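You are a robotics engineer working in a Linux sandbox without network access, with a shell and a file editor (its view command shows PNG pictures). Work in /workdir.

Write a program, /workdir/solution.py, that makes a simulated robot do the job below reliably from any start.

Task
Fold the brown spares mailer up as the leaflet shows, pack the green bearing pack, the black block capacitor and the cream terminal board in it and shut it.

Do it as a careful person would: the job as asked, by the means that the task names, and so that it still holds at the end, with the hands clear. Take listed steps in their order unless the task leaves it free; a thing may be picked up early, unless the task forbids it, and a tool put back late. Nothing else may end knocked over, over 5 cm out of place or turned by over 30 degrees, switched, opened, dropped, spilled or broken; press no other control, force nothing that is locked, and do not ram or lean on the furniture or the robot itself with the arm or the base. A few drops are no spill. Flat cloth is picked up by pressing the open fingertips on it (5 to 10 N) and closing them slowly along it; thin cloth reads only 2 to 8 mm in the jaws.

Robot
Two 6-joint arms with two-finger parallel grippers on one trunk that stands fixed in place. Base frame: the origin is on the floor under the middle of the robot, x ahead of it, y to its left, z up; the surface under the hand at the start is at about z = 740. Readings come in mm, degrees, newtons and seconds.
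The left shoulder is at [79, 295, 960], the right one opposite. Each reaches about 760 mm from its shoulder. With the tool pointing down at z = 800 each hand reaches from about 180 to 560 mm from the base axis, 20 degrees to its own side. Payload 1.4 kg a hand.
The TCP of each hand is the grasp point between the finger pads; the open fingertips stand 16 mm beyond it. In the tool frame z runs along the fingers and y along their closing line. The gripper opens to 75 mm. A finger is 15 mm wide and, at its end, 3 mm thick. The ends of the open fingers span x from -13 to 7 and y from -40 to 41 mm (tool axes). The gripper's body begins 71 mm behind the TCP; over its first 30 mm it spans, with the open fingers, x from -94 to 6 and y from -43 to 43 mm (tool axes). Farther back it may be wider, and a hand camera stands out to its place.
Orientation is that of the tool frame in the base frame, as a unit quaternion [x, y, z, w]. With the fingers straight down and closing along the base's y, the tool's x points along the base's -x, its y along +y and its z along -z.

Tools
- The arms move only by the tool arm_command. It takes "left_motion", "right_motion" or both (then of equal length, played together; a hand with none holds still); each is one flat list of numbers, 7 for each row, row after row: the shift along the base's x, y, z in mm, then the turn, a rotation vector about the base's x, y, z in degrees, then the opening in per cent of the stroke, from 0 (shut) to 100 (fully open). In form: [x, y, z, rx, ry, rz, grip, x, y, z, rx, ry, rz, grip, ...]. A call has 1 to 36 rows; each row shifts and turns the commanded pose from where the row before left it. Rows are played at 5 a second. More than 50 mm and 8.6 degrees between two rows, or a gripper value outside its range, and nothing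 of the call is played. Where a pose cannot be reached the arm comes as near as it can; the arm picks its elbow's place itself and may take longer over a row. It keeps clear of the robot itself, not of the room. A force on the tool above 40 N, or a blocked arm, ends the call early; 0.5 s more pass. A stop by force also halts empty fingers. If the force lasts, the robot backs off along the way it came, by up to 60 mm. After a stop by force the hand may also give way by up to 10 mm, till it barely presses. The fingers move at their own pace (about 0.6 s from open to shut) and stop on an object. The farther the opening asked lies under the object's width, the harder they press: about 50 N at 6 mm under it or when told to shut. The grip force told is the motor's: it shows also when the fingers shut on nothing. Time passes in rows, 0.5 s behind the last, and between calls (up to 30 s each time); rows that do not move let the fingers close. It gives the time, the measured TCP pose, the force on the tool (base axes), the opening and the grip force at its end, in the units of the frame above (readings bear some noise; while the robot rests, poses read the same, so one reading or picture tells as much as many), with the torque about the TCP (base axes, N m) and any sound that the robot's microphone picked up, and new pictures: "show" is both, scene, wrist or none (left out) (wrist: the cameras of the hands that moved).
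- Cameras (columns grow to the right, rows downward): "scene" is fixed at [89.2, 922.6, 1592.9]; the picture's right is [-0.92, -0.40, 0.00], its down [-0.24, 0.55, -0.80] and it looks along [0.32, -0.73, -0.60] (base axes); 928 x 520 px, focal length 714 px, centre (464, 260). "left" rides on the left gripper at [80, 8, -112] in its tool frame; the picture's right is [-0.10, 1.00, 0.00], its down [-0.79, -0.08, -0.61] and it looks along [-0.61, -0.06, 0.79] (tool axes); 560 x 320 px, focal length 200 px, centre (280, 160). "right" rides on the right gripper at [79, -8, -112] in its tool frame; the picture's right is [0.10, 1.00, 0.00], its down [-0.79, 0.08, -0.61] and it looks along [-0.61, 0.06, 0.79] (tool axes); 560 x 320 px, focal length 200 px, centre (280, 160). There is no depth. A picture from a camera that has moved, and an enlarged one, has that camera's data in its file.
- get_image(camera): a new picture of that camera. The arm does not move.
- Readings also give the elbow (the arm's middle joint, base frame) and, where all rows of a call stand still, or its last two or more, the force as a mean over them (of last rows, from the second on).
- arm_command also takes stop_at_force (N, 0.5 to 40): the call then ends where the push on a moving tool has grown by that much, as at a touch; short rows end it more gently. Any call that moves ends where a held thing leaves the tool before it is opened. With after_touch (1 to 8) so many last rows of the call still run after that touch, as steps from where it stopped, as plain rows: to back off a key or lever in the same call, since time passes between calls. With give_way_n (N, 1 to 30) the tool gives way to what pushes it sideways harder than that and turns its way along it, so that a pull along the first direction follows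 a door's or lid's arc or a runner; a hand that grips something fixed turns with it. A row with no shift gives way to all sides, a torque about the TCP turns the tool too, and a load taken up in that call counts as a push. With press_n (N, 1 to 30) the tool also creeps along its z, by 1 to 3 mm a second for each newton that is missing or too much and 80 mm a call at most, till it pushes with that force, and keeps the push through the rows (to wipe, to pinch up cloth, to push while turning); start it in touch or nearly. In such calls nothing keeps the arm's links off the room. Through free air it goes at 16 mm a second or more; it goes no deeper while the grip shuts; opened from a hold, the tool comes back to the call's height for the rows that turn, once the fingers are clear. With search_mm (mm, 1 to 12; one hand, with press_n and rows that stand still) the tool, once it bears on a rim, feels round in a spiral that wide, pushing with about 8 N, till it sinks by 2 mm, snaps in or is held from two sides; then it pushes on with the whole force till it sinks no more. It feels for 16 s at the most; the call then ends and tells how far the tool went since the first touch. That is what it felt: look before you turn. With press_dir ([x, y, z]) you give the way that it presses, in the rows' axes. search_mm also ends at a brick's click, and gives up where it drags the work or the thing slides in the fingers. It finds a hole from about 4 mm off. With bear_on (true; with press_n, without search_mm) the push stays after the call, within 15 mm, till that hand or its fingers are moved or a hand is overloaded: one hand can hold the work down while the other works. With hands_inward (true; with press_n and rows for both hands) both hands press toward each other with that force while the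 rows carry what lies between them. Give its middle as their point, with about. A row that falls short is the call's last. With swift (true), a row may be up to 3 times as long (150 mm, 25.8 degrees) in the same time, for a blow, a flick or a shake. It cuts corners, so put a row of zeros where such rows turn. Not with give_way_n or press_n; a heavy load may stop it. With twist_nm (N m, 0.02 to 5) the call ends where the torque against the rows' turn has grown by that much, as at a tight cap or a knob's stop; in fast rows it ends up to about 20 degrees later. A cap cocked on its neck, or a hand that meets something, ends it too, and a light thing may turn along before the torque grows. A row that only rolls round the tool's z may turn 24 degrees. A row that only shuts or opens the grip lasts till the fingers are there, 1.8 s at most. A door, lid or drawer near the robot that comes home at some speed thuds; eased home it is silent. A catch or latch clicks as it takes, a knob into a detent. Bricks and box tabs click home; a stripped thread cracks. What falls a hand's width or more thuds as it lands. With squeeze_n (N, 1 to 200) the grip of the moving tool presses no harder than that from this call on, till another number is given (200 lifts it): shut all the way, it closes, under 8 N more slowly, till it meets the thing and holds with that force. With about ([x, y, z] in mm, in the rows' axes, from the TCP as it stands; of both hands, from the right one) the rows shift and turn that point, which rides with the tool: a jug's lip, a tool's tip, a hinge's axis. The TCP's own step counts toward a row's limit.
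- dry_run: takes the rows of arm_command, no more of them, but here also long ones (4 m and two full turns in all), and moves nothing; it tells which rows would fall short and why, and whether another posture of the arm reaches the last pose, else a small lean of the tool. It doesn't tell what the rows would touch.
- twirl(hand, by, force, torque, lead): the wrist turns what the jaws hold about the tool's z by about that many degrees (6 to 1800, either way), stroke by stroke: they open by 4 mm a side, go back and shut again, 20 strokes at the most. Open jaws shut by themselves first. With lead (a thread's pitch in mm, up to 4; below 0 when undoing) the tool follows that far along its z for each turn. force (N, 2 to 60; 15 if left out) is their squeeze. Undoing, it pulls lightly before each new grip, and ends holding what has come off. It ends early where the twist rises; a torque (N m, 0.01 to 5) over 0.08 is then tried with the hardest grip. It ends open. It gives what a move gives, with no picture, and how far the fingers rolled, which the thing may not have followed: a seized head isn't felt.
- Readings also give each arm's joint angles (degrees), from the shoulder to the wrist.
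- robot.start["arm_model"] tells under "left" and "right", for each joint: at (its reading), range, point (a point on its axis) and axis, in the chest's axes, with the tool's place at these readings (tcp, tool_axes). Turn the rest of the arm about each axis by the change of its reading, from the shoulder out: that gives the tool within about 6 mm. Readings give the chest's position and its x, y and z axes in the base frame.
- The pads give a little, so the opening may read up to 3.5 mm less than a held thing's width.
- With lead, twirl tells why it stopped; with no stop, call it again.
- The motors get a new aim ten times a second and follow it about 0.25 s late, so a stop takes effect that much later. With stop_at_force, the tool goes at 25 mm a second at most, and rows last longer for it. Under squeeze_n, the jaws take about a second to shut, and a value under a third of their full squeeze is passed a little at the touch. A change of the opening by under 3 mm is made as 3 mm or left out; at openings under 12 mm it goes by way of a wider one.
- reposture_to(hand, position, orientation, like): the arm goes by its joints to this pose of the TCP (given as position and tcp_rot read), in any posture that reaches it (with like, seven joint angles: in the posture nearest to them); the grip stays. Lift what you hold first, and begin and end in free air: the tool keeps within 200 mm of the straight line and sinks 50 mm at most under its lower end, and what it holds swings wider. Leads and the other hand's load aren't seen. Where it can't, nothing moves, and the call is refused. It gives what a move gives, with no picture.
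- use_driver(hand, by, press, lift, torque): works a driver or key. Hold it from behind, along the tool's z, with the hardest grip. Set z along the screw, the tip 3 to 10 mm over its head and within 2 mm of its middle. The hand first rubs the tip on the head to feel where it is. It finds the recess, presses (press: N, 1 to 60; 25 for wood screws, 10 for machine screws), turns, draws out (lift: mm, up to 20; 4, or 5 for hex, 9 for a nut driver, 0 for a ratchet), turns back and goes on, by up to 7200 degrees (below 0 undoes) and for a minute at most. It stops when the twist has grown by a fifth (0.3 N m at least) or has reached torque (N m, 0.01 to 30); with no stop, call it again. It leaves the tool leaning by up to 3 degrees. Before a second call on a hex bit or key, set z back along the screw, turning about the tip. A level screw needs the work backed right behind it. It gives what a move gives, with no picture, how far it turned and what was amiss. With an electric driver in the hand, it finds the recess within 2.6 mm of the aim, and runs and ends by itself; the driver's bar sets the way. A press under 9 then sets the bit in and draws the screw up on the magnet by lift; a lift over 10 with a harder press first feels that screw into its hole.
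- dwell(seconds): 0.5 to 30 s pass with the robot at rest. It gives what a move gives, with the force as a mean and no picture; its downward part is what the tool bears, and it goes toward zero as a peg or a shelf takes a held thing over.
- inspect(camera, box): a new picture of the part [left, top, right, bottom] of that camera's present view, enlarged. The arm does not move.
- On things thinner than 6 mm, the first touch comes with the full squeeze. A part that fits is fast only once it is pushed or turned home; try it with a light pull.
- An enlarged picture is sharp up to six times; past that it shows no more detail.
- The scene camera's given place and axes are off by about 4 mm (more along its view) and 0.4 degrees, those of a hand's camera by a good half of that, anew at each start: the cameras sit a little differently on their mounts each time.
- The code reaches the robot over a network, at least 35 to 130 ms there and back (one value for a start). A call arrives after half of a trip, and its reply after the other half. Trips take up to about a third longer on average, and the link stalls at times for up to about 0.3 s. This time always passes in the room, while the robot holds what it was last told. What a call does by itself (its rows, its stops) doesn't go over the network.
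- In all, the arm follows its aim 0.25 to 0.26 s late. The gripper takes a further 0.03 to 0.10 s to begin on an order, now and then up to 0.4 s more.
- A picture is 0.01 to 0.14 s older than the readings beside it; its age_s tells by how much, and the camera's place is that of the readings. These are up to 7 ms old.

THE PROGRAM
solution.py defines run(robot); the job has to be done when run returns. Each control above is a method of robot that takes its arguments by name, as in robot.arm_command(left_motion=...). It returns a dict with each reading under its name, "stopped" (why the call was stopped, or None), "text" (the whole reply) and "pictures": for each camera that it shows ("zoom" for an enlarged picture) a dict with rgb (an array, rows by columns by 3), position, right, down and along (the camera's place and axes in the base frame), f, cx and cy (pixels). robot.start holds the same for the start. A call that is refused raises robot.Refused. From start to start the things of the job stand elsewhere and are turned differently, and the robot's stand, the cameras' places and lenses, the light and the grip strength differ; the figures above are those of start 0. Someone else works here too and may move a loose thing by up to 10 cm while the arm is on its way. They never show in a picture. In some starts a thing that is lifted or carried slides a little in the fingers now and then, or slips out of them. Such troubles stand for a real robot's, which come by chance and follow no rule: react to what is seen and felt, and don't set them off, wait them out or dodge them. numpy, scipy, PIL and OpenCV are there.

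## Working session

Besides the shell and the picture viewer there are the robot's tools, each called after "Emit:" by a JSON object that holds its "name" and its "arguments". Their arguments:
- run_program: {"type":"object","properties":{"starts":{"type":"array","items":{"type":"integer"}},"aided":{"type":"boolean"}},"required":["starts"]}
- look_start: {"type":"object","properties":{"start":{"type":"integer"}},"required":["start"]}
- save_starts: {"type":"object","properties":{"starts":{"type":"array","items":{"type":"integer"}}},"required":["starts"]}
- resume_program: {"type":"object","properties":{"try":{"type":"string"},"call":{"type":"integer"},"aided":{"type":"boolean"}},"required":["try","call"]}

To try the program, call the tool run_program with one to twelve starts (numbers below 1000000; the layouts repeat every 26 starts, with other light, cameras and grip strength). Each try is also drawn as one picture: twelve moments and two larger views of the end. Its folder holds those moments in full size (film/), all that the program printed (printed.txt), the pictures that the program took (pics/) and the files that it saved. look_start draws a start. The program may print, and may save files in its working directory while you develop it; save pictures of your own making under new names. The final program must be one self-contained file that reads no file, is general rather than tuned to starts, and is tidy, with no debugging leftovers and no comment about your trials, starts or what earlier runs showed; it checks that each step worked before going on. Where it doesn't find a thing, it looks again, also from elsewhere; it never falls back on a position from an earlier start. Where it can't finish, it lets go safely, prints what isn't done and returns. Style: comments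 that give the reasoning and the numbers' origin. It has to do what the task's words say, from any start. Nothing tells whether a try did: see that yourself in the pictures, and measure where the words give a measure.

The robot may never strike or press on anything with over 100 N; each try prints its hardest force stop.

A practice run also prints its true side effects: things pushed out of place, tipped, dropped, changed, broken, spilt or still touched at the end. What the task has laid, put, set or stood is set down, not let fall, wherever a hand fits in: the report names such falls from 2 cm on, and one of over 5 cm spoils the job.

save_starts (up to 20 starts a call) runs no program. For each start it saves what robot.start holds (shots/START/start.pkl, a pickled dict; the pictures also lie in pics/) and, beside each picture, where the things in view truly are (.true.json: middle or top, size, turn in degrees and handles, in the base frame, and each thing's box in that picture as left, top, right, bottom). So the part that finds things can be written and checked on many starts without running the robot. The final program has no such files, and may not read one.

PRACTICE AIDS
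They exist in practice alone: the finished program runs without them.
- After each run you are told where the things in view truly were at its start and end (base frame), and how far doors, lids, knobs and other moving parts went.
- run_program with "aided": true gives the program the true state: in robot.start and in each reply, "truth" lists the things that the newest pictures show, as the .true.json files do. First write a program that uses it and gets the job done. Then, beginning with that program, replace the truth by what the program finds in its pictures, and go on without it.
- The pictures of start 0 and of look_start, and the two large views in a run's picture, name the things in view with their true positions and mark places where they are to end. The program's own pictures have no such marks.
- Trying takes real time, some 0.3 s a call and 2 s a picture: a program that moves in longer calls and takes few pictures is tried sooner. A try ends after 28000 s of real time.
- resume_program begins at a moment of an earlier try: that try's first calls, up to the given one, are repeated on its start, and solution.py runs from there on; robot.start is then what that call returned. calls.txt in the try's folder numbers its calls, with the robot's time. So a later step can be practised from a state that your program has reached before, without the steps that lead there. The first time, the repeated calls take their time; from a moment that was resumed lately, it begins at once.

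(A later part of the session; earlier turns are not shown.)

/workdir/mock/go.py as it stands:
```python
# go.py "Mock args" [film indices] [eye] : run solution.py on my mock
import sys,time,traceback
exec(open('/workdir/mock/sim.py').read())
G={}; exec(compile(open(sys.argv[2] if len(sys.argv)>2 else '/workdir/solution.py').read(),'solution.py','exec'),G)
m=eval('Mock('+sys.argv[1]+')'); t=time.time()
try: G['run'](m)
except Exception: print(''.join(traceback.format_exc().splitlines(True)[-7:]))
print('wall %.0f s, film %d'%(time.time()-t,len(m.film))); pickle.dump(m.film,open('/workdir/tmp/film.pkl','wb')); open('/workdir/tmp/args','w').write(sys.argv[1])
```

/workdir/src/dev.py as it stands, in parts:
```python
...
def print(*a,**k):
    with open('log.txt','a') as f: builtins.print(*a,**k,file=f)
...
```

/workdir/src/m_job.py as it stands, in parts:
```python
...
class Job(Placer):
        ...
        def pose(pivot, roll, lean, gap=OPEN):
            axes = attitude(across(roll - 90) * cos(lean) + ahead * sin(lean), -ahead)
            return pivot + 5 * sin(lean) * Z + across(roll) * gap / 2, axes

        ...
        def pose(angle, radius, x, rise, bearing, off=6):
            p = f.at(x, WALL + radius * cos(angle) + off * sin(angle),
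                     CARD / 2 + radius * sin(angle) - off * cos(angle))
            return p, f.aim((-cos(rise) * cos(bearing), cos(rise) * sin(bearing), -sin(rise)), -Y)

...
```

View /workdir/runs/055_start9/film.png

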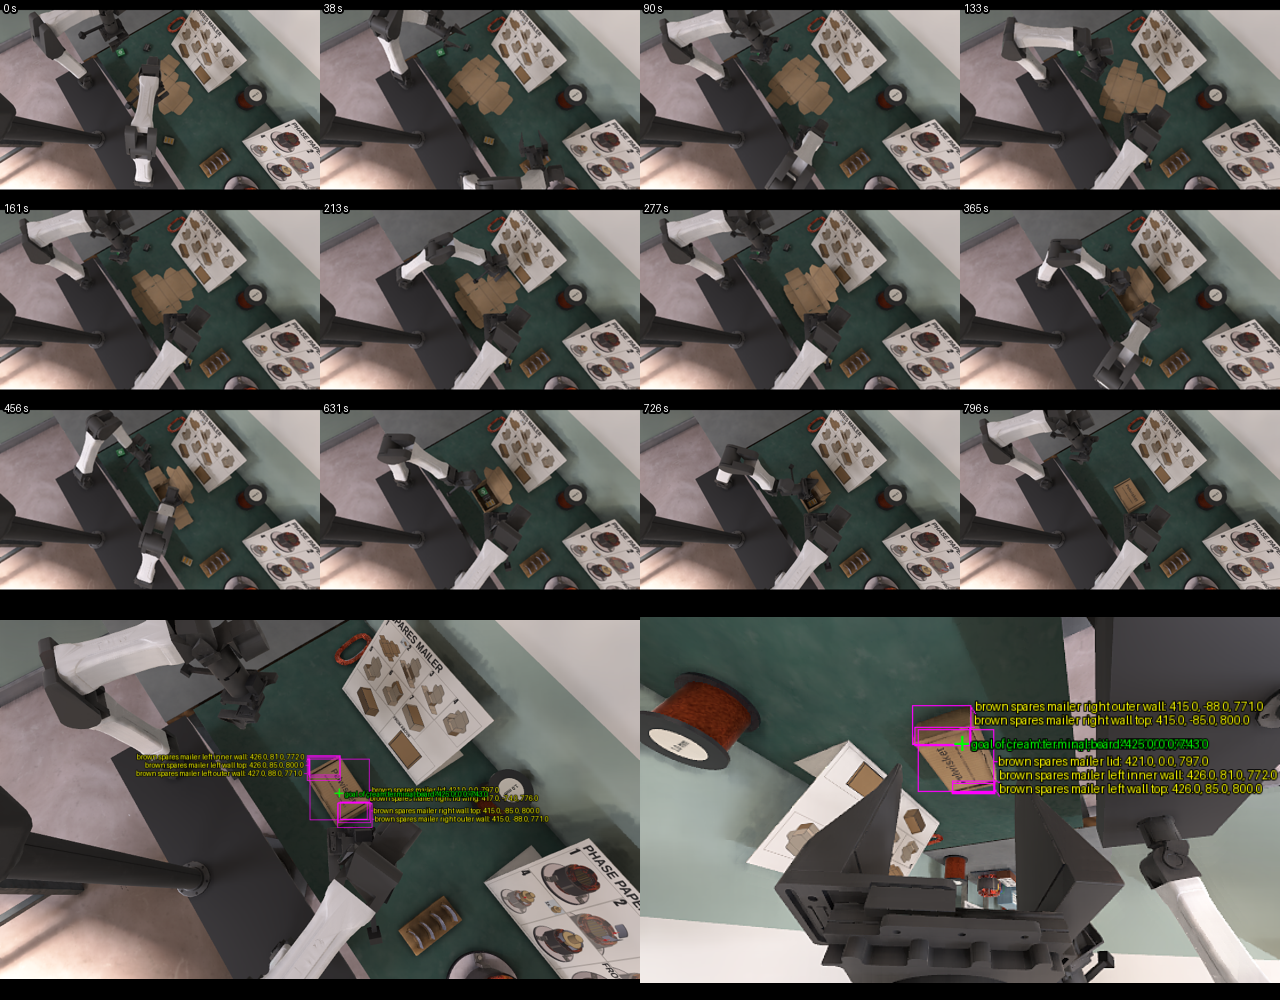

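```bash
cd /workdir; cat > lg.sh <<'EOF'
#!/bin/bash
# lg.sh run from to : compact log
sed -n "/${2:-.}/,/${3:-ZZZZ}/p" /workdir/runs/$1/log.txt | grep -v "File \|~~~\|^    [a-z]\|<function\|^before\|^after\|^moved\|\^\^\^" | sed 's/ dq \[[^]]*\]//; s/  */ /g; s/\[ /[/g; s/,tilt0//; s/; the commanded pose.*//; s/out of reach, approached as far as the arm can/OOR/' | awk '{ if ($0 ~ /^ (r|l) tip|^ share/) printf " %s", $0; else printf "\n%s", $0 } END {print ""}' | cut -c1-230
EOF
chmod +x lg.sh; ./lg.sh 055_start9 'CHECKPOINT placed' | grep -v "spot\| err "
```

```text
CHECKPOINT placed call 62
lean 0 landed 5.2 0.8
slid 3 -5.5 1.1
gap 74.1 miss [1.3 -0.4 1.6]
[rolled] c69 t189 box(351,8,-87) FW16  r tip [43.8 -61.9 19.2] miss [1.2 -1.5 3.7] F [-0.4 -1.1 -15. ] gap 62.4
[look FW] c74 t195 box(351,8,-87)   share 0.99 (354,7,-87) FW15 | d(2.4,-0.6,-0.2) 
CHECKPOINT prised call 74
lean 25 landed 7.3 -0.8
slid 4 -6.6 -0.5
gap 72.5 miss [6.1 -1.3 4.9]
[rolled] c85 t216 box(349,3,-89) LLW18  l tip [71.9 169.3 13.5] miss [2.5 4.7 9. ] F [1.7 -0.2 -13.2] gap 50.2
[look LLW] c90 t222 box(349,3,-89)   share 0.99 (351,3,-89) LLW16 | d(1.7,0.1,0.0) 
felt -1.4421439089365835
[under] c99 t236 box(349,3,-89) LLW37  l tip [93.6 153.8 5.5] miss [-1.6 2.2 0.9] F [-2.5 0.8 -0.3] gap 0.0
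[lifted] c100 t238 box(349,3,-89) BW46 LLW47 lid5  l tip [96.5 107.1 79.8] miss [-4.5 -12.4 9. ] F [1.3 -6.5 2.4] gap 0.0
[flat] c104 t246 box(349,2,-90) BW136 LBE-3 LLW22 lid-12 RBE-3  l tip [67.4 27.4 36.4] miss [-1.4 -0.7 -2. ] F [-0.6 -6.1 -7.3] gap 0.0
[look BW] c109 t262 box(349,2,-90) LBE-5 lid-0 RBE-1  share 0.96 (352,2,-90) BW78 lid-0 LLW22 RLW0 | d(2.7,0.3,-0.0) BW-59 LBE+5
CHECKPOINT back call 109
[look ] c116 t277 box(407,3,-94) BW79 LBE2  share 0.94 (410,3,-94) | d(2.7,0.8,0.1) FW-3 BW-11
[look ] c119 t277 box(407,3,-94)   share 0.91 (410,4,-94) | d(2.5,1.0,0.1) FW-4 BW-10
felt 0.36462894800703216
[under] c127 t289 box(407,3,-94) BW67  r tip [38.3 -112.4 6.2] miss [1.7 0.4 -2. ] F [-0.1 1.2 -2.3] gap 0.0
[flat] c129 t294 box(407,3,-94) FW145 LFE-21 RFE-21  r tip [45.7 -20.3 31.5] miss [-5.7 0.2 -1.4] F [-2.6 6.6 -9.3] gap 0.0
[look FW] c134 t310 box(408,3,-94) FW147 LFE-13 RFE-13  share 0.83 (411,3,-94) FW87 | d(2.3,0.9,0.2) FW-60 tuck+3 RFE+12 LFE+13
CHECKPOINT walls call 134
== walls done, cpu 14
[flat] c138 t321 box(408,3,-94) BW71 FW87 RBE149  r tip [53.6 36.1 24.4] miss [0.4 -2.9 -4.4] F [-1.1 1.1 -0.6] gap 0.0
[flat] c144 t335 box(408,3,-94) BW67 FW79 RBE88 RFE148  r tip [54.5 -33.6 21.7] miss [-0.6 0.4 -1.7] F [-2.3 0.4 -0.2] gap 0.0
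lean 20 landed 6.1 0.9
slid 3 -1.6 1.0
gap 74.1 miss [3.2 3.5 2. ]
[rolled] c155 t361 box(408,3,-94) BW75 RBE100 RFE103 RIW32 RWT13  r tip [166.3 -12.5 22.5] miss [-5.5 2.6 2.9] F [-0.2 -0.4 -13.6] gap 57.5
[look RFE RBE RIW] c160 t370 box(408,3,-94) BW78 FW78 RBE88 RFE85 RIW10 RWT0  share 0.80 (410,4,-94) RFE85 RBE90 RIW11 | d(1.3,1.2,0.2) FW+4 RBE+3 LFE+12
[flat] c165 t386 box(408,3,-94) BW72 LBE148  l tip [50.7 34.3 23.4] miss [3.2 -1.1 -3.4] F [1.2 0.1 -0.6] gap 0.0
[flat] c169 t399 box(408,3,-94) LBE87 LFE151  l tip [54.2 -35. 23.2] miss [-0.3 1.8 -3.2] F [-1.9 1. 0.1] gap 0.0
lean 20 landed 6.9 -0.2
slid 2 -2.0 0.4
gap 73.8 miss [3.4 -1.7 2.7]
[rolled] c179 t424 box(408,3,-94) BW80 LBE102 LFE115 LIW6 LWT2  l tip [159.7 -15.1 19.4] miss [0.7 5.1 6. ] F [1. 0.2 -13.8] gap 58.0
[look LFE LBE LIW] c186 t441 box(408,4,-94) LBE87 LFE86  share 0.91 (410,3,-94) LFE84 LBE87 LIW9 | d(2.0,-0.3,0.3) FW+11 lid-3 RBE+3 LIW+3
CHECKPOINT ears call 186
felt -0.6265036855241437
[under] c195 t456 box(409,4,-94) FW87 LIW11 LOW3 LWT6  l tip [192.8 -16.9 5.7] miss [2.2 2.9 -0.5] F [-1.1 -0.1 -0.4] gap 0.0
[propped] c200 t469 box(403,3,-97,tilt2) BW84 LBE90 LFE90 LIW22 LOW90 LWT68  l tip [71.9 -20.6 46. ] miss [-2.1 6.9 4.3] F [0.8 -0.6 -1.3] gap 63.2
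[rolled] c201 t472 box(403,2,-96,tilt2) LIW66 LWT93  l tip [79. -19.9 25.7] miss [1.1 6. 3.7] F [0.7 1. -3.8] gap 33.0
 !! 202 stopped in row 5 (left hand): the held thing left the tool
[pinched] c204 t475 box(402,10,-95) BW85 LIW110 LWT70  l tip [91.2 -23.4 23.7] miss [-6.2 9.4 4.3] F [-0.7 1.6 -5.7] gap 9.1
[down -7] c205 t477 box(402,10,-96) LIW102 LWT79  l tip [92.6 -24. 21.9] miss [-5.6 10. 5.5] F [1.6 -0.4 -3.8] gap 12.0
 !! 206 heard: click, click
[down -14] c206 t478 box(402,10,-96) LIW100 LWT80  l tip [94. -23.8 21.6] miss [-5.2 9.8 5.6] F [1.2 -0.8 -1.1] gap 16.1
[look LOW LWT LIW] c212 t486 box(400,13,-94) BW87  share 0.91 (402,13,-94) LOW90 LWT82 LIW98 | d(1.5,0.2,0.1) LFE-6 LBE-3
CHECKPOINT s1 call 212
felt 0.54878944368039
[under] c220 t502 box(401,14,-95) RIW14 ROW2 RWT3  r tip [193.1 -17.8 7.8] miss [1.9 3.8 -1.3] F [-1.9 0.8 -1.1] gap 0.0
[propped] c221 t510 box(401,14,-95) lid-19 RBE90 RFE90 RIW31 ROW90 RWT58  r tip [72.8 -18.2 47.1] miss [-2.9 4.2 3. ] F [-1.5 1.1 -4.1] gap 63.2
[rolled] c222 t512 box(401,16,-95) RIW60 RWT99  r tip [76.3 -17.9 24.8] miss [3.8 3.9 4.6] F [1.1 -0.4 -0.8] gap 32.8
[pinched] c224 t514 box(396,6,-93) RIW101 RWT71  r tip [90. -18.8 24.8] miss [-5. 4.8 3.2] F [0.1 -0.3 -1.7] gap 14.3
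 !! 225 heard: click, click
[down -7] c225 t516 box(398,7,-93) RWT80  r tip [93. -20.1 22.5] miss [-6.1 6.1 4.9] F [1.9 -2.2 0. ] gap 11.2
[look ROW RWT RIW] c231 t523 box(395,6,-94) BW89 FW89 RIW99  share 0.82 (400,5,-94) ROW90 RWT81 RIW97 | d(4.4,-0.1,0.4) BW-5 lid+7 RFE-5 LFE-7 LBE-3 LWT+3
CHECKPOINT s2 call 231
== sides done, cpu 17
 grip miss [0.6 0.1 0.2] lean 20
 opening 46.0 47.0
 hang -0.7582540628927745
[look ] c246 t548 box(395,6,-94) 
 black [397.5 -1.4 753. ] yaw 176.0 in box [6.8 2.5 13. ] -90 tilt 0  share 0.87 (398,5,-93) lid-18 | d(2.8,-0.2,0.6) RFE-5 LFE-7
 grip miss [1.2 -0.2 -0.3] lean 20
 opening 49.4 50.0
 hang -1.140665706613845
[look ] c265 t582 box(395,6,-94) 
 green [398.5 44.6 752. ] yaw -4.0 in box [-39.1 0.3 12. ] 90 tilt 0  share 0.89 (398,5,-94) lid-19 | d(2.6,-0.2,0.5) RFE-5 RIW-3 LFE-7 LIW-3
 grip miss [-0.3 1.6 0.7] lean 10
 opening 35.4 36.0
 grip miss [-0.6 0.2 -0.8] lean 20
 opening 55.4 56.0
 hang 1.805454930924725
[look ] c292 t627 box(395,6,-94) 
 cream [392.5 -41.4 754. ] yaw 174.0 in box [47.1 0.3 14. ] -92 tilt 0  share 0.87 (398,5,-94) lid-20 | d(2.7,-0.4,0.4) RFE-5 RIW-4 LFE-8 LIW-3
== pack done, cpu 14
CHECKPOINT packed call 292
[wing pinched] c297 t639 box(395,6,-94) BW91 lid12 RLW5  r tip [26.8 76.2 117.2] miss [0.6 -2.4 -4.5] F [0.1 -0.3 -0.7] gap 25.5
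[look RLW] c302 t651 box(394,5,-95) LIW96 LLW19 LWT83 lid2 RLW3
 cream [389.5 -42.4 754. ] yaw 173.0 in box [47.3 -0.9 14. ] -92 tilt 0  share 0.88 (397,5,-95) RLW3 lid-1 | d(2.4,0.3,-0.1) lid-3 RFE-6 RIW-4 LFE-8
RETRY ['right lid wing']
[wing pinched] c311 t670 box(393,3,-96) lid-4 RLW166
 black [395.5 -3.4 753. ] yaw 173.0 in box [5.8 2.6 13. ] -91 tilt 0  r tip [28.3 55.1 116.9] miss [-0.4 3.6 -1.4] F [-1.5 1.1 -1.4] gap 21.8
[look RLW] c316 t682 box(393,3,-96) RLW98  share 0.87 (397,4,-96) RLW98 lid-5 | d(3.8,0.9,0.5) RFE-6 RIW-4 LFE-8
[wing pinched] c324 t698 box(394,3,-96) LLW159 lid-6  l tip [26.9 56.9 118.9] miss [1.2 2.8 -3.4] F [-1.1 1.5 -1.2] gap 26.0
[look LLW] c329 t711 box(394,3,-96) LLW94  share 0.87 (396,3,-96) LLW93 lid-4 | d(1.9,0.5,0.3) RFE-6 RIW-4 LFE-8
CHECKPOINT wings call 329
 !! 334 stopped in row 7 (left hand): the held thing left the tool
[tuck pinched] c336 t723 box(415,1,-95) BW89 lid2 tuck35
 green [415.5 40.6 752. ] yaw -5.0 in box [-39.8 -3.5 12. ] 90 tilt 0
 black [413.5 -5.4 754. ] yaw 174.0 in box [6.2 -1.5 14. ] -91 tilt 0
 cream [406.5 -44.4 755. ] yaw 174.0 in box [45.6 -5. 15. ] -91 tilt 0  l tip [13.4 61.9 187.3] miss [1.6 -1.9 -12. ] F [-0.5 1.4 -2.3] gap 2.1
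[tuck folded] c338 t726 box(415,1,-95,tilt1) lid-9 tuck90  l tip [13.1 75.4 168.6] miss [1.9 0.8 -1.2] F [0.4 0.2 -3.6] gap 2.1
[look tuck] c343 t738 box(414,-0,-94) tuck52  share 0.80 (417,-1,-94) tuck54 lid-3 | d(2.2,-0.2,0.5) lid+6 RFE-6 RIW-4 LFE-8
CHECKPOINT flaps call 343
== flaps done, cpu 14
[31 113] c357 t754 box(414,-0,-94) BW91 lid27 tuck117  r tip [4.4 0.7 123.9] miss [-1.4 -7.5 -0.1] F [0. 1.4 -3.4] gap 50.2
[53] c364 t759 box(414,-0,-94) lid50  r tip [2.7 -20.3 92.5] miss [0.1 -8. -5.7] F [-0.6 0.1 -3.7] gap 50.4
[65] c368 t762 box(414,-0,-94) lid64 tuck115  r tip [3.8 -26.4 75.2] miss [-0.1 -2.6 -1. ] F [0. 0.2 -2.4] gap 50.4
[shut] c370 t765 box(414,-0,-94) lid91 tuck88  r tip [4.6 -38.3 57.5] miss [-1.2 -10.2 2.4] F [-0.1 -1.6 -7.5] gap 71.8
[look lid tuck] c375 t778 box(414,-0,-94)   share 0.88 (416,0,-93) lid97 tuck132 | d(1.5,0.7,0.5) lid+6 tuck+44 RFE-6 RIW-4 LFE-8
== shut done, cpu 5
```

```bash
cd /workdir; ./lg.sh 055_start3 'CHECKPOINT placed' | grep -v "spot\| err "; echo; ./lg.sh 055_start18 | tail -42
```

```text
CHECKPOINT placed call 118
lean 0 landed 5.2 -0.0
slid 2 -1.6 -0.1
gap 74.1 miss [-0.2 1.8 1.8]
[rolled] c124 t282 box(361,-6,-90) FW17  r tip [46.1 -64. 17.9] miss [-1.1 -3.2 5. ] F [-0.4 -2.2 -16.9] gap 59.5
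[look FW] c129 t289 box(361,-6,-90)   share 0.97 (361,-7,-90) FW15 | d(0.2,-0.8,-0.0) 
CHECKPOINT prised call 129
lean 25 landed 4.9 0.1
slid 3 -4.5 0.4
gap 73.6 miss [2.6 2.4 3.5]
[rolled] c136 t308 box(359,-3,-89) RLW18  r tip [73.4 171.8 14.6] miss [3.1 2.2 7.9] F [1.6 -0.8 -12.7] gap 49.5
[look RLW] c141 t315 box(359,-3,-89)   share 0.98 (359,-4,-89) RLW16 | d(0.3,-0.9,-0.1) 
felt -0.38182153990531464
[under] c145 t325 box(360,-3,-89) RLW38  r tip [93.8 155.9 6.6] miss [-1.8 0.1 0.9] F [-2.5 0.5 -0.5] gap 0.0
[lifted] c146 t327 box(360,-3,-89) BW3 RLW23  r tip [88.4 94.7 83. ] miss [3.6 -0. 5.7] F [3. -4.3 0.9] gap 0.0
[flat] c147 t332 box(360,-3,-89)   r tip [68.1 10.9 20.6] miss [-2.1 16. 14.2] F [0.4 -0.4 -0.4] gap 0.0
[look BW] c152 t348 box(360,-3,-89)   share 0.96 (360,-3,-89) BW3 lid-1 LLW-0 RLW21 | d(-0.0,-0.1,0.2) 
RETRY ['back wall']
lean 20 landed 5.0 -1.5
slid 3 -2.7 -0.6
gap 72.2 miss [2.6 -0.4 7.4]
[rolled] c162 t374 box(359,-4,-89,tilt3) LLW16  l tip [55.9 202.6 37.4] miss [22.3 -28.6 -15.2] F [2.8 -2.6 -15.6] gap 50.8
[look LLW] c167 t381 box(359,-4,-89)   share 0.99 (359,-5,-89) LLW14 | d(0.0,-0.8,0.0) RLW-3
felt -3.087119936900291
[under] c171 t391 box(359,-5,-89) LLW35  l tip [95.1 158.4 7.2] miss [-3.1 -2.3 -2.4] F [-3.7 0.8 -1.6] gap 0.0
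[lifted] c172 t393 box(359,-5,-89) BW53 LLW37 lid5  l tip [96.6 103.8 81. ] miss [-4.6 -9.2 7.7] F [0.2 -5.1 1.8] gap 0.0
[flat] c175 t400 box(360,-5,-90) BW134 LLW18 lid-10  l tip [67.3 30.9 33.2] miss [-1.3 -4.3 1.2] F [-0.8 -5.6 -6.2] gap 0.0
[look BW] c180 t415 box(360,-5,-90) LBE2  share 0.90 (360,-6,-90) BW75 lid2 LLW17 RLW23 | d(0.5,-1.1,-0.0) BW-59 lid+13
CHECKPOINT back call 180
[look ] c188 t431 box(412,-1,-94) BW77 lid-0  share 0.94 (411,-1,-94) | d(-0.2,-0.2,0.3) BW-10
[look ] c191 t431 box(412,-1,-94)   share 0.93 (411,-0,-94) | d(-0.2,0.7,0.3) FW-3 BW-10
felt -0.07032356003381879
[under] c197 t442 box(412,-1,-94) BW66  r tip [38.8 -111.1 3.3] miss [1.2 -0.9 0.5] F [0.4 -0.9 1.6] gap 0.0
[flat] c198 t445 box(418,-5,-89) BW68 FW138 LFE-4 RFE-4  r tip [42.3 -16.9 33.4] miss [-2.3 -3.2 -3.3] F [-1.8 4.5 -7.5] gap 0.0
[look FW] c203 t461 box(418,-4,-89) FW140 LFE-0 RFE-0  share 0.92 (417,-4,-89) FW86 | d(-0.2,-0.4,-0.3) FW-54
CHECKPOINT walls call 203
== walls done, cpu 25
[flat] c207 t472 box(418,-4,-89) BW70 FW83 RBE145  r tip [54.8 34.2 22.7] miss [-0.8 -1. -2.7] F [-1.6 1.5 -0.2] gap 0.0
[flat] c212 t485 box(418,-4,-89) BW65 FW76 RBE84 RFE155  r tip [53.3 -35.8 19.3] miss [0.6 2.6 0.7] F [-0.7 0.3 0.1] gap 0.0
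lean 20 landed 5.7 0.8
slid 4 -1.8 0.8
gap 73.1 miss [3.3 3.1 1.6]
[rolled] c223 t512 box(418,-4,-89) BW77 FW72 RBE97 RFE129 RIW4  r tip [153.5 -21. 17.2] miss [7.1 11. 8.1] F [2.8 1.6 -15.1] gap 49.6
 !! 224 the right forearm leant on something, up to 8 N
[look RFE RBE RIW] c228 t521 box(419,-4,-89) FW70 RBE85 RFE88  share 0.81 (417,-3,-89) RFE95 RBE86 RIW5 | d(-2.1,0.3,-0.3) FW+11 RFE+8
RETRY ['right inner wall']
lean 20 landed 5.3 0.7
slid 5 -1.7 0.6
gap 73.8 miss [2.3 3.4 2. ]
[rolled] c237 t543 box(419,-4,-89) BW87 RBE95 RFE107 RIW44 RWT11  r tip [163.3 -12.8 25.7] miss [-4. 2.8 0.8] F [0.2 -0.3 -16.1] gap 56.3
[look RFE RBE RIW] c242 t552 box(419,-4,-89) BW77 RBE85 RFE88 RIW18 RLW19 RWT1  share 0.82 (417,-5,-89) RFE93 RBE85 RIW16 | d(-1.3,-1.2,-0.4) FW+6 RFE+6
[flat] c245 t564 box(419,-4,-89) BW70 LBE143  l tip [54.4 32.9 20.9] miss [-0.5 0.3 -0.9] F [-1. 0.9 -0.7] gap 0.0
[flat] c249 t576 box(419,-4,-89) FW75 LBE84 LFE152  l tip [54.3 -36.7 19.6] miss [-0.3 3.6 0.4] F [-1.3 0.4 0.1] gap 0.0
lean 20 landed 6.1 -0.5
slid 3 -2.1 -0.0
gap 72.2 miss [5.5 -1.4 4.9]
 !! 260 left hand OOR: row 7 (row 7: the arm would meet the other arm; short by 14.0 mm and 3.0 degrees)
TROUBLE Stopped('an arm fell short of its pose')
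 !! 261 stopped in row 1 (left hand): the held thing left the tool
 !! 262 left hand OOR: row 1 (row 1: the arm would meet the other arm; short by 23.0 mm and 2.0 degrees)
 !! 262 right hand OOR: row 1 (row 1: the arm would meet the other arm; short by 35.0 mm and 6.0 degrees)
 !! 262 stopped in row 1 (left hand): the arm was blocked (hand on something outside)
[look LFE LBE LIW] c269 t610 box(419,-4,-89) LFE86 LIW12  share 0.91 (418,-5,-89) LFE85 LBE84 LIW11 | d(-0.7,-1.6,-0.3) RFE+4
CHECKPOINT ears call 269
felt -1.453318485572653
[under] c277 t624 box(419,-4,-89) LIW16 LOW2 LWT3  l tip [195. -15.5 7.4] miss [-0. 1.4 -3. ] F [-4. 1.8 -2.2] gap 0.0
[propped] c280 t637 box(416,-5,-91) BW89 LBE90 LFE98 LIW32 LOW90 LWT60 RLW22  l tip [73.5 -19.4 45.3] miss [-3.4 5.2 4.6] F [-1.6 1.2 -4.4] gap 62.7
[rolled] c281 t639 box(416,-10,-92) LBE94 LFE93 LIW102 LWT46  l tip [70.6 -17.4 33.2] miss [9.6 3.4 -3.7] F [1.7 0.9 -2.4] gap 32.6
[pinched] c283 t641 box(416,-10,-92) LBE89 LFE89 LIW109 LWT42  l tip [73.9 -15.6 35.3] miss [11.1 1.6 -7.3] F [0.6 2.9 -8.7] gap 24.3
[down -7] c284 t642 box(416,-10,-92) FW77 LIW115 LWT44  l tip [75.9 -18. 30.7] miss [11.1 4. -3.3] F [3.2 1.3 -7.7] gap 21.8
[down -14] c285 t644 box(416,-10,-92) LIW117 LWT50  l tip [79.2 -17.1 29.9] miss [9.6 3.1 -2.7] F [2.8 1.4 -8.1] gap 21.4
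[down -21] c286 t645 box(416,-10,-92) FW79 LIW123 LWT53  l tip [82.2 -16.1 29.9] miss [8.3 2.1 -2.8] F [2.8 1.4 -9.1] gap 19.9
[look LOW LWT LIW] c292 t653 box(410,-11,-87) BW84 LBE84 LFE86 LIW71 LOW52 LWT33  share 0.78 (408,-10,-87) LOW47 LWT82 LIW98 | d(-1.4,1.2,-0.4) FW-6 BW-6 LOW-4 LWT+49 LIW+27
RETRY side 0
felt -1.3569167507947113
[under] c298 t664 box(410,-11,-87) BW78  l tip [191.3 -18.9 4.6] miss [3.7 4.9 -0.1] F [0.1 0. 0. ] gap 0.0
[propped] c303 t679 box(402,-11,-93) LBE89 LIW78 LOW72 LWT35  l tip [74.2 -23.3 42.3] miss [-4.3 9.3 7.8] F [-1.7 1.6 -4.5] gap 63.1
 !! 304 stopped in row 5 (left hand): the held thing left the tool
[rolled] c305 t683 box(408,-21,-93) BW86 LBE122 LFE99 LIW105 LOW92 LWT9  l tip [60.1 -16.3 51.8] miss [20. 2.3 -22.4] F [1.4 5.9 -13. ] gap 36.7
[pinched] c307 t685 box(408,-21,-93) LBE118 LIW112 LWT3  l tip [63.7 -14.8 52.4] miss [21.3 0.8 -24.4] F [-1.2 7.9 -18.2] gap 30.3
[down -7] c308 t686 box(408,-21,-93) LIW108 LWT8  l tip [63.3 -17.3 47.3] miss [23.6 3.3 -20. ] F [2.7 5.9 -16.4] gap 30.3
[down -14] c309 t688 box(409,-21,-93) LBE115 LWT11  l tip [62.6 -16.2 49.8] miss [26.2 2.2 -22.6] F [3.3 6.4 -17.4] gap 30.6
[down -21] c310 t689 box(409,-21,-93) LBE111 LFE96 LIW106 LWT15  l tip [62.7 -15.3 51.1] miss [27.8 1.3 -24. ] F [4.5 6.9 -19.4] gap 31.1
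[look LOW LWT LIW] c316 t697 box(399,-37,-91) FW81 LBE84 LFE86 LIW72 LOW52 LWT22  share 0.79 (398,-37,-91) LOW46 LWT82 LIW98 | d(-0.2,0.2,0.1) FW-4 BW-9 LOW-5 LWT+60 LIW+26
RETRY side 0
felt -1.886796360103121
[under] c322 t709 box(399,-37,-91) BW76  l tip [192.7 -17.9 4.9] miss [2.3 3.9 -0.9] F [-2.4 1.2 -1.7] gap 0.0
[propped] c325 t722 box(389,-36,-95) BW80 LOW49  l tip [81.4 -28.5 33.1] miss [-11.5 14.5 17. ] F [-0.6 0.3 -1.2] gap 62.7
[rolled] c326 t725 box(387,-46,-98,tilt2) BW87 LBE138 LIW99 LOW78 LWT14  l tip [73.3 -27. 18.1] miss [6.8 13. 11.4] F [2.2 0.3 1.8] gap 57.8
[pinched] c328 t727 box(392,-28,-96) BW80 LBE113 LOW68 LWT16  l tip [92.9 -23.9 18.8] miss [-7.9 9.9 9.2] F [-0.2 0.3 -2. ] gap 58.1
[down -7] c329 t728 box(391,-27,-96) BW85 LBE130 LOW75  l tip [91.6 -28.9 14.1] miss [-4.7 14.9 13.3] F [2.6 -0.8 -1.1] gap 57.6
[down -14] c330 t729 box(391,-27,-96) BW91 LBE145 LIW97 LOW80  l tip [91.9 -29.4 12.8] miss [-3.1 15.4 14.4] F [2.3 -0.5 -1. ] gap 57.5
[down -21] c331 t730 box(393,-30,-96,tilt4) LIW96 LWT18 lid-2 ROW4  l tip [86.6 -28.3 22. ] miss [4. 14.3 5.1] F [2.3 1.1 -1.8] gap 57.5
[look LOW LWT LIW] c337 t738 box(383,-29,-85,tilt74) BW78 LBE82 LIW71 LOW50 ROW1  share 0.26 (455,-7,-85) LOW49 LWT82 LIW98 | d(72.3,21.4,-0.3) FW-6 LWT+65 LIW+27
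[look LOW LWT LIW] c340 t738 box(383,-29,-85,tilt74)   share 0.30 (455,-5,-87) LOW47 LWT82 LIW98 | d(72.6,23.9,-1.7) FW-5 LOW-4 LWT+66 LIW+27
[look LOW LWT LIW] c344 t746 box(383,-29,-85,tilt74)   share 0.27 (455,-11,-86) LOW40 LWT82 LIW98 | d(72.2,18.0,-0.7) FW-5 LOW-10 LWT+66 LIW+27
[look LOW LWT LIW] c348 t750 box(383,-29,-85,tilt74)   share 0.04 (522,25,-117) LOW132 LWT82 LIW98 | d(139.0,53.6,-31.9) FW-3 LOW+82 LWT+65 LIW+27
Traceback (most recent call last):
<run_path>.Stuck: the mailer was lost from sight

[failed] c351 t750 box(383,-29,-85,tilt74)   r tip [152.9 54.2 267.3] miss [0.3 1.4 -1.3] F [0.1 -0. 0.6] gap 75.0


 left [2.1 1.8 3.3 1.3 1.8 2. 1.1 0.8 2. 1.7 1.2 1. 1.6] [-0.2 1. -0.4 -5.4 0.7 -2.7] [-23.6 -10.1 4.5] [0.6 -1.3] [-1.5 -2. 2.8 -0.1 -0.1 -0. ]
 right [0.9 0.6 3.8 1.4 1.5 1.8 1.5 1.3 1.3 0.6 1.6 1.3 0.6] [-0.2 0.8 -0. 1.5 -0.3 0.7] [7.6 -4.7 -1.2] [-0.2 -1.5] [-1.4 -1.2 -7.3 0.2 0.1 0.1]
 moved 0.07244986444430737 229
gauge [-1.4 -4.8] -0.13337135619258333
[calibrated] c17 t59 box(468,-77,-87) 
 green [521.6 257.2 749. ] yaw -70.0 in box [-330.7 71.4 9. ] 17 tilt 0
 black [694.6 99.2 750. ] yaw 13.0 in box [-163.9 235.9 10. ] 100 tilt 0
 cream [405.6 -390.8 751. ] yaw -152.0 in box [310.3 -78.3 11. ] -65 tilt 0
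 spot green bearing pack 1.69 [522. 256.] 21
 err [0.4 -1.2] 1.0
 spot black block capacitor 1.26 [693. 100.] 15
 err [-1.6 0.8] 2.0
 spot cream terminal board 1.05 [404. -387.] 24
 spot cream terminal board 1.05 [404. -387.] 24
 spot cream terminal board 1.39 [406. -389.] 30
 err [0.4 1.8] 2.0
edge 345.0 goal (402-5j)
 gains [202, 818, 0] best 58
 spot black block capacitor 0.00 [693. 100.] 0
 spot black block capacitor 1.39 [674. 188.] 12
 err [-1.6 1.8] -1.0
 spot black block capacitor 0.00 [674. 188.] 0
 spot black block capacitor 1.45 [707. 177.] 15
 err [31.4 -9.2] 2.0
 spot black block capacitor 0.64 [687. 190.] 9
 spot black block capacitor 1.40 [676. 187.] 12
 err [0.4 0.8] -1.0
 spot black block capacitor 0.00 [676. 187.] 0
 spot black block capacitor 1.63 [675. 187.] 12
 err [-0.6 0.8] -1.0
 spot black block capacitor 0.00 [675. 187.] 0
 spot black block capacitor 1.38 [675. 187.] 12
 err [-0.6 0.8] -1.0
Traceback (most recent call last):
<run_path>.Stuck: the black block capacitor could not be picked up

[failed] c57 t184 box(468,-77,-87) 
 black [675.6 186.2 750. ] yaw 13.0 in box [-251.8 221.5 10. ] 100 tilt 0  r tip [134.8 -178.2 293.1] miss [1.2 2.3 -8. ] F [-0.2 0.6 -3.6] gap 74.9
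```

```bash
cd /workdir; for d in runs/055_start*; do echo $d $(ls -tr --time-style=+%T -l $d/*.pkl | awk 'NR==1{a=$6} {b=$6} END{print a,b}') $(stat -c %y $d/film.png | cut -c12-19) $(grep -o 'cpu [0-9]*' $d/log.txt | awk '{s+=$2} END{print s}'); done; grep -h "^before" runs/055_start9/log.txt; ls runs/055_start18/z*; nproc; free -g | head -2; df -h /workdir | tail -1; du -sh runs/055_start9
```

```text
runs/055_start0 20:59:20 21:08:47 00:00:00 61
runs/055_start11 21:00:06 21:06:30 00:00:00 62
runs/055_start18 20:59:21 21:03:33 00:00:00 0
runs/055_start3 20:59:26 21:17:56 00:00:00 96
runs/055_start5 21:00:20 21:06:45 00:00:00 89
runs/055_start9 20:59:16 21:18:43 00:00:00 120
before [-0.5 -1.  -0.7  0.5 -0.6  0.7]
before [-0.3  0.6 -1.5  1.  -0.8  0.3]
runs/055_start18/z026.jpg
runs/055_start18/z032.jpg
runs/055_start18/z038.jpg
runs/055_start18/z044.jpg
runs/055_start18/z050.jpg
runs/055_start18/z057.jpg
2
               total        used        free      shared  buff/cache   available
Mem:               3           0           3           0           0           3
/dev/vda        252G  3.7G   78G   5% /
108M	runs/055_start9
```

```bash
cd /workdir; python3 - <<'EOF'
import cv2,glob,numpy as np
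F=sorted(glob.glob('runs/055_start18/z0*.jpg'))[:5]
I=[cv2.resize(cv2.imread(f)[:, :560],(373,213)) for f in F]
G=sorted(glob.glob('runs/055_start3/z2[89]*.jpg')); print(G)
J=[cv2.imread(g) for g in G if cv2.imread(g).shape[1]>1000]
cv2.imwrite('tmp/m.png',np.vstack([cv2.resize(np.hstack(I),(1680,192)),J[0]]))
EOF
cat mk.sh; wc -l mock/*.py
```

```text
['runs/055_start3/z283.jpg', 'runs/055_start3/z292.jpg']
#!/bin/bash
# mk.sh main.py "mock args"
cd /workdir; cat src/[a-z]_*.py src/dev.py $1 > tmp/s1.py; OMP_NUM_THREADS=1 timeout 550 python3 mock/go.py "$2" tmp/s1.py
   24 mock/clear.py
    8 mock/go.py
  130 mock/sim.py
   10 mock/tr.py
    5 mock/view.py
  177 total
```

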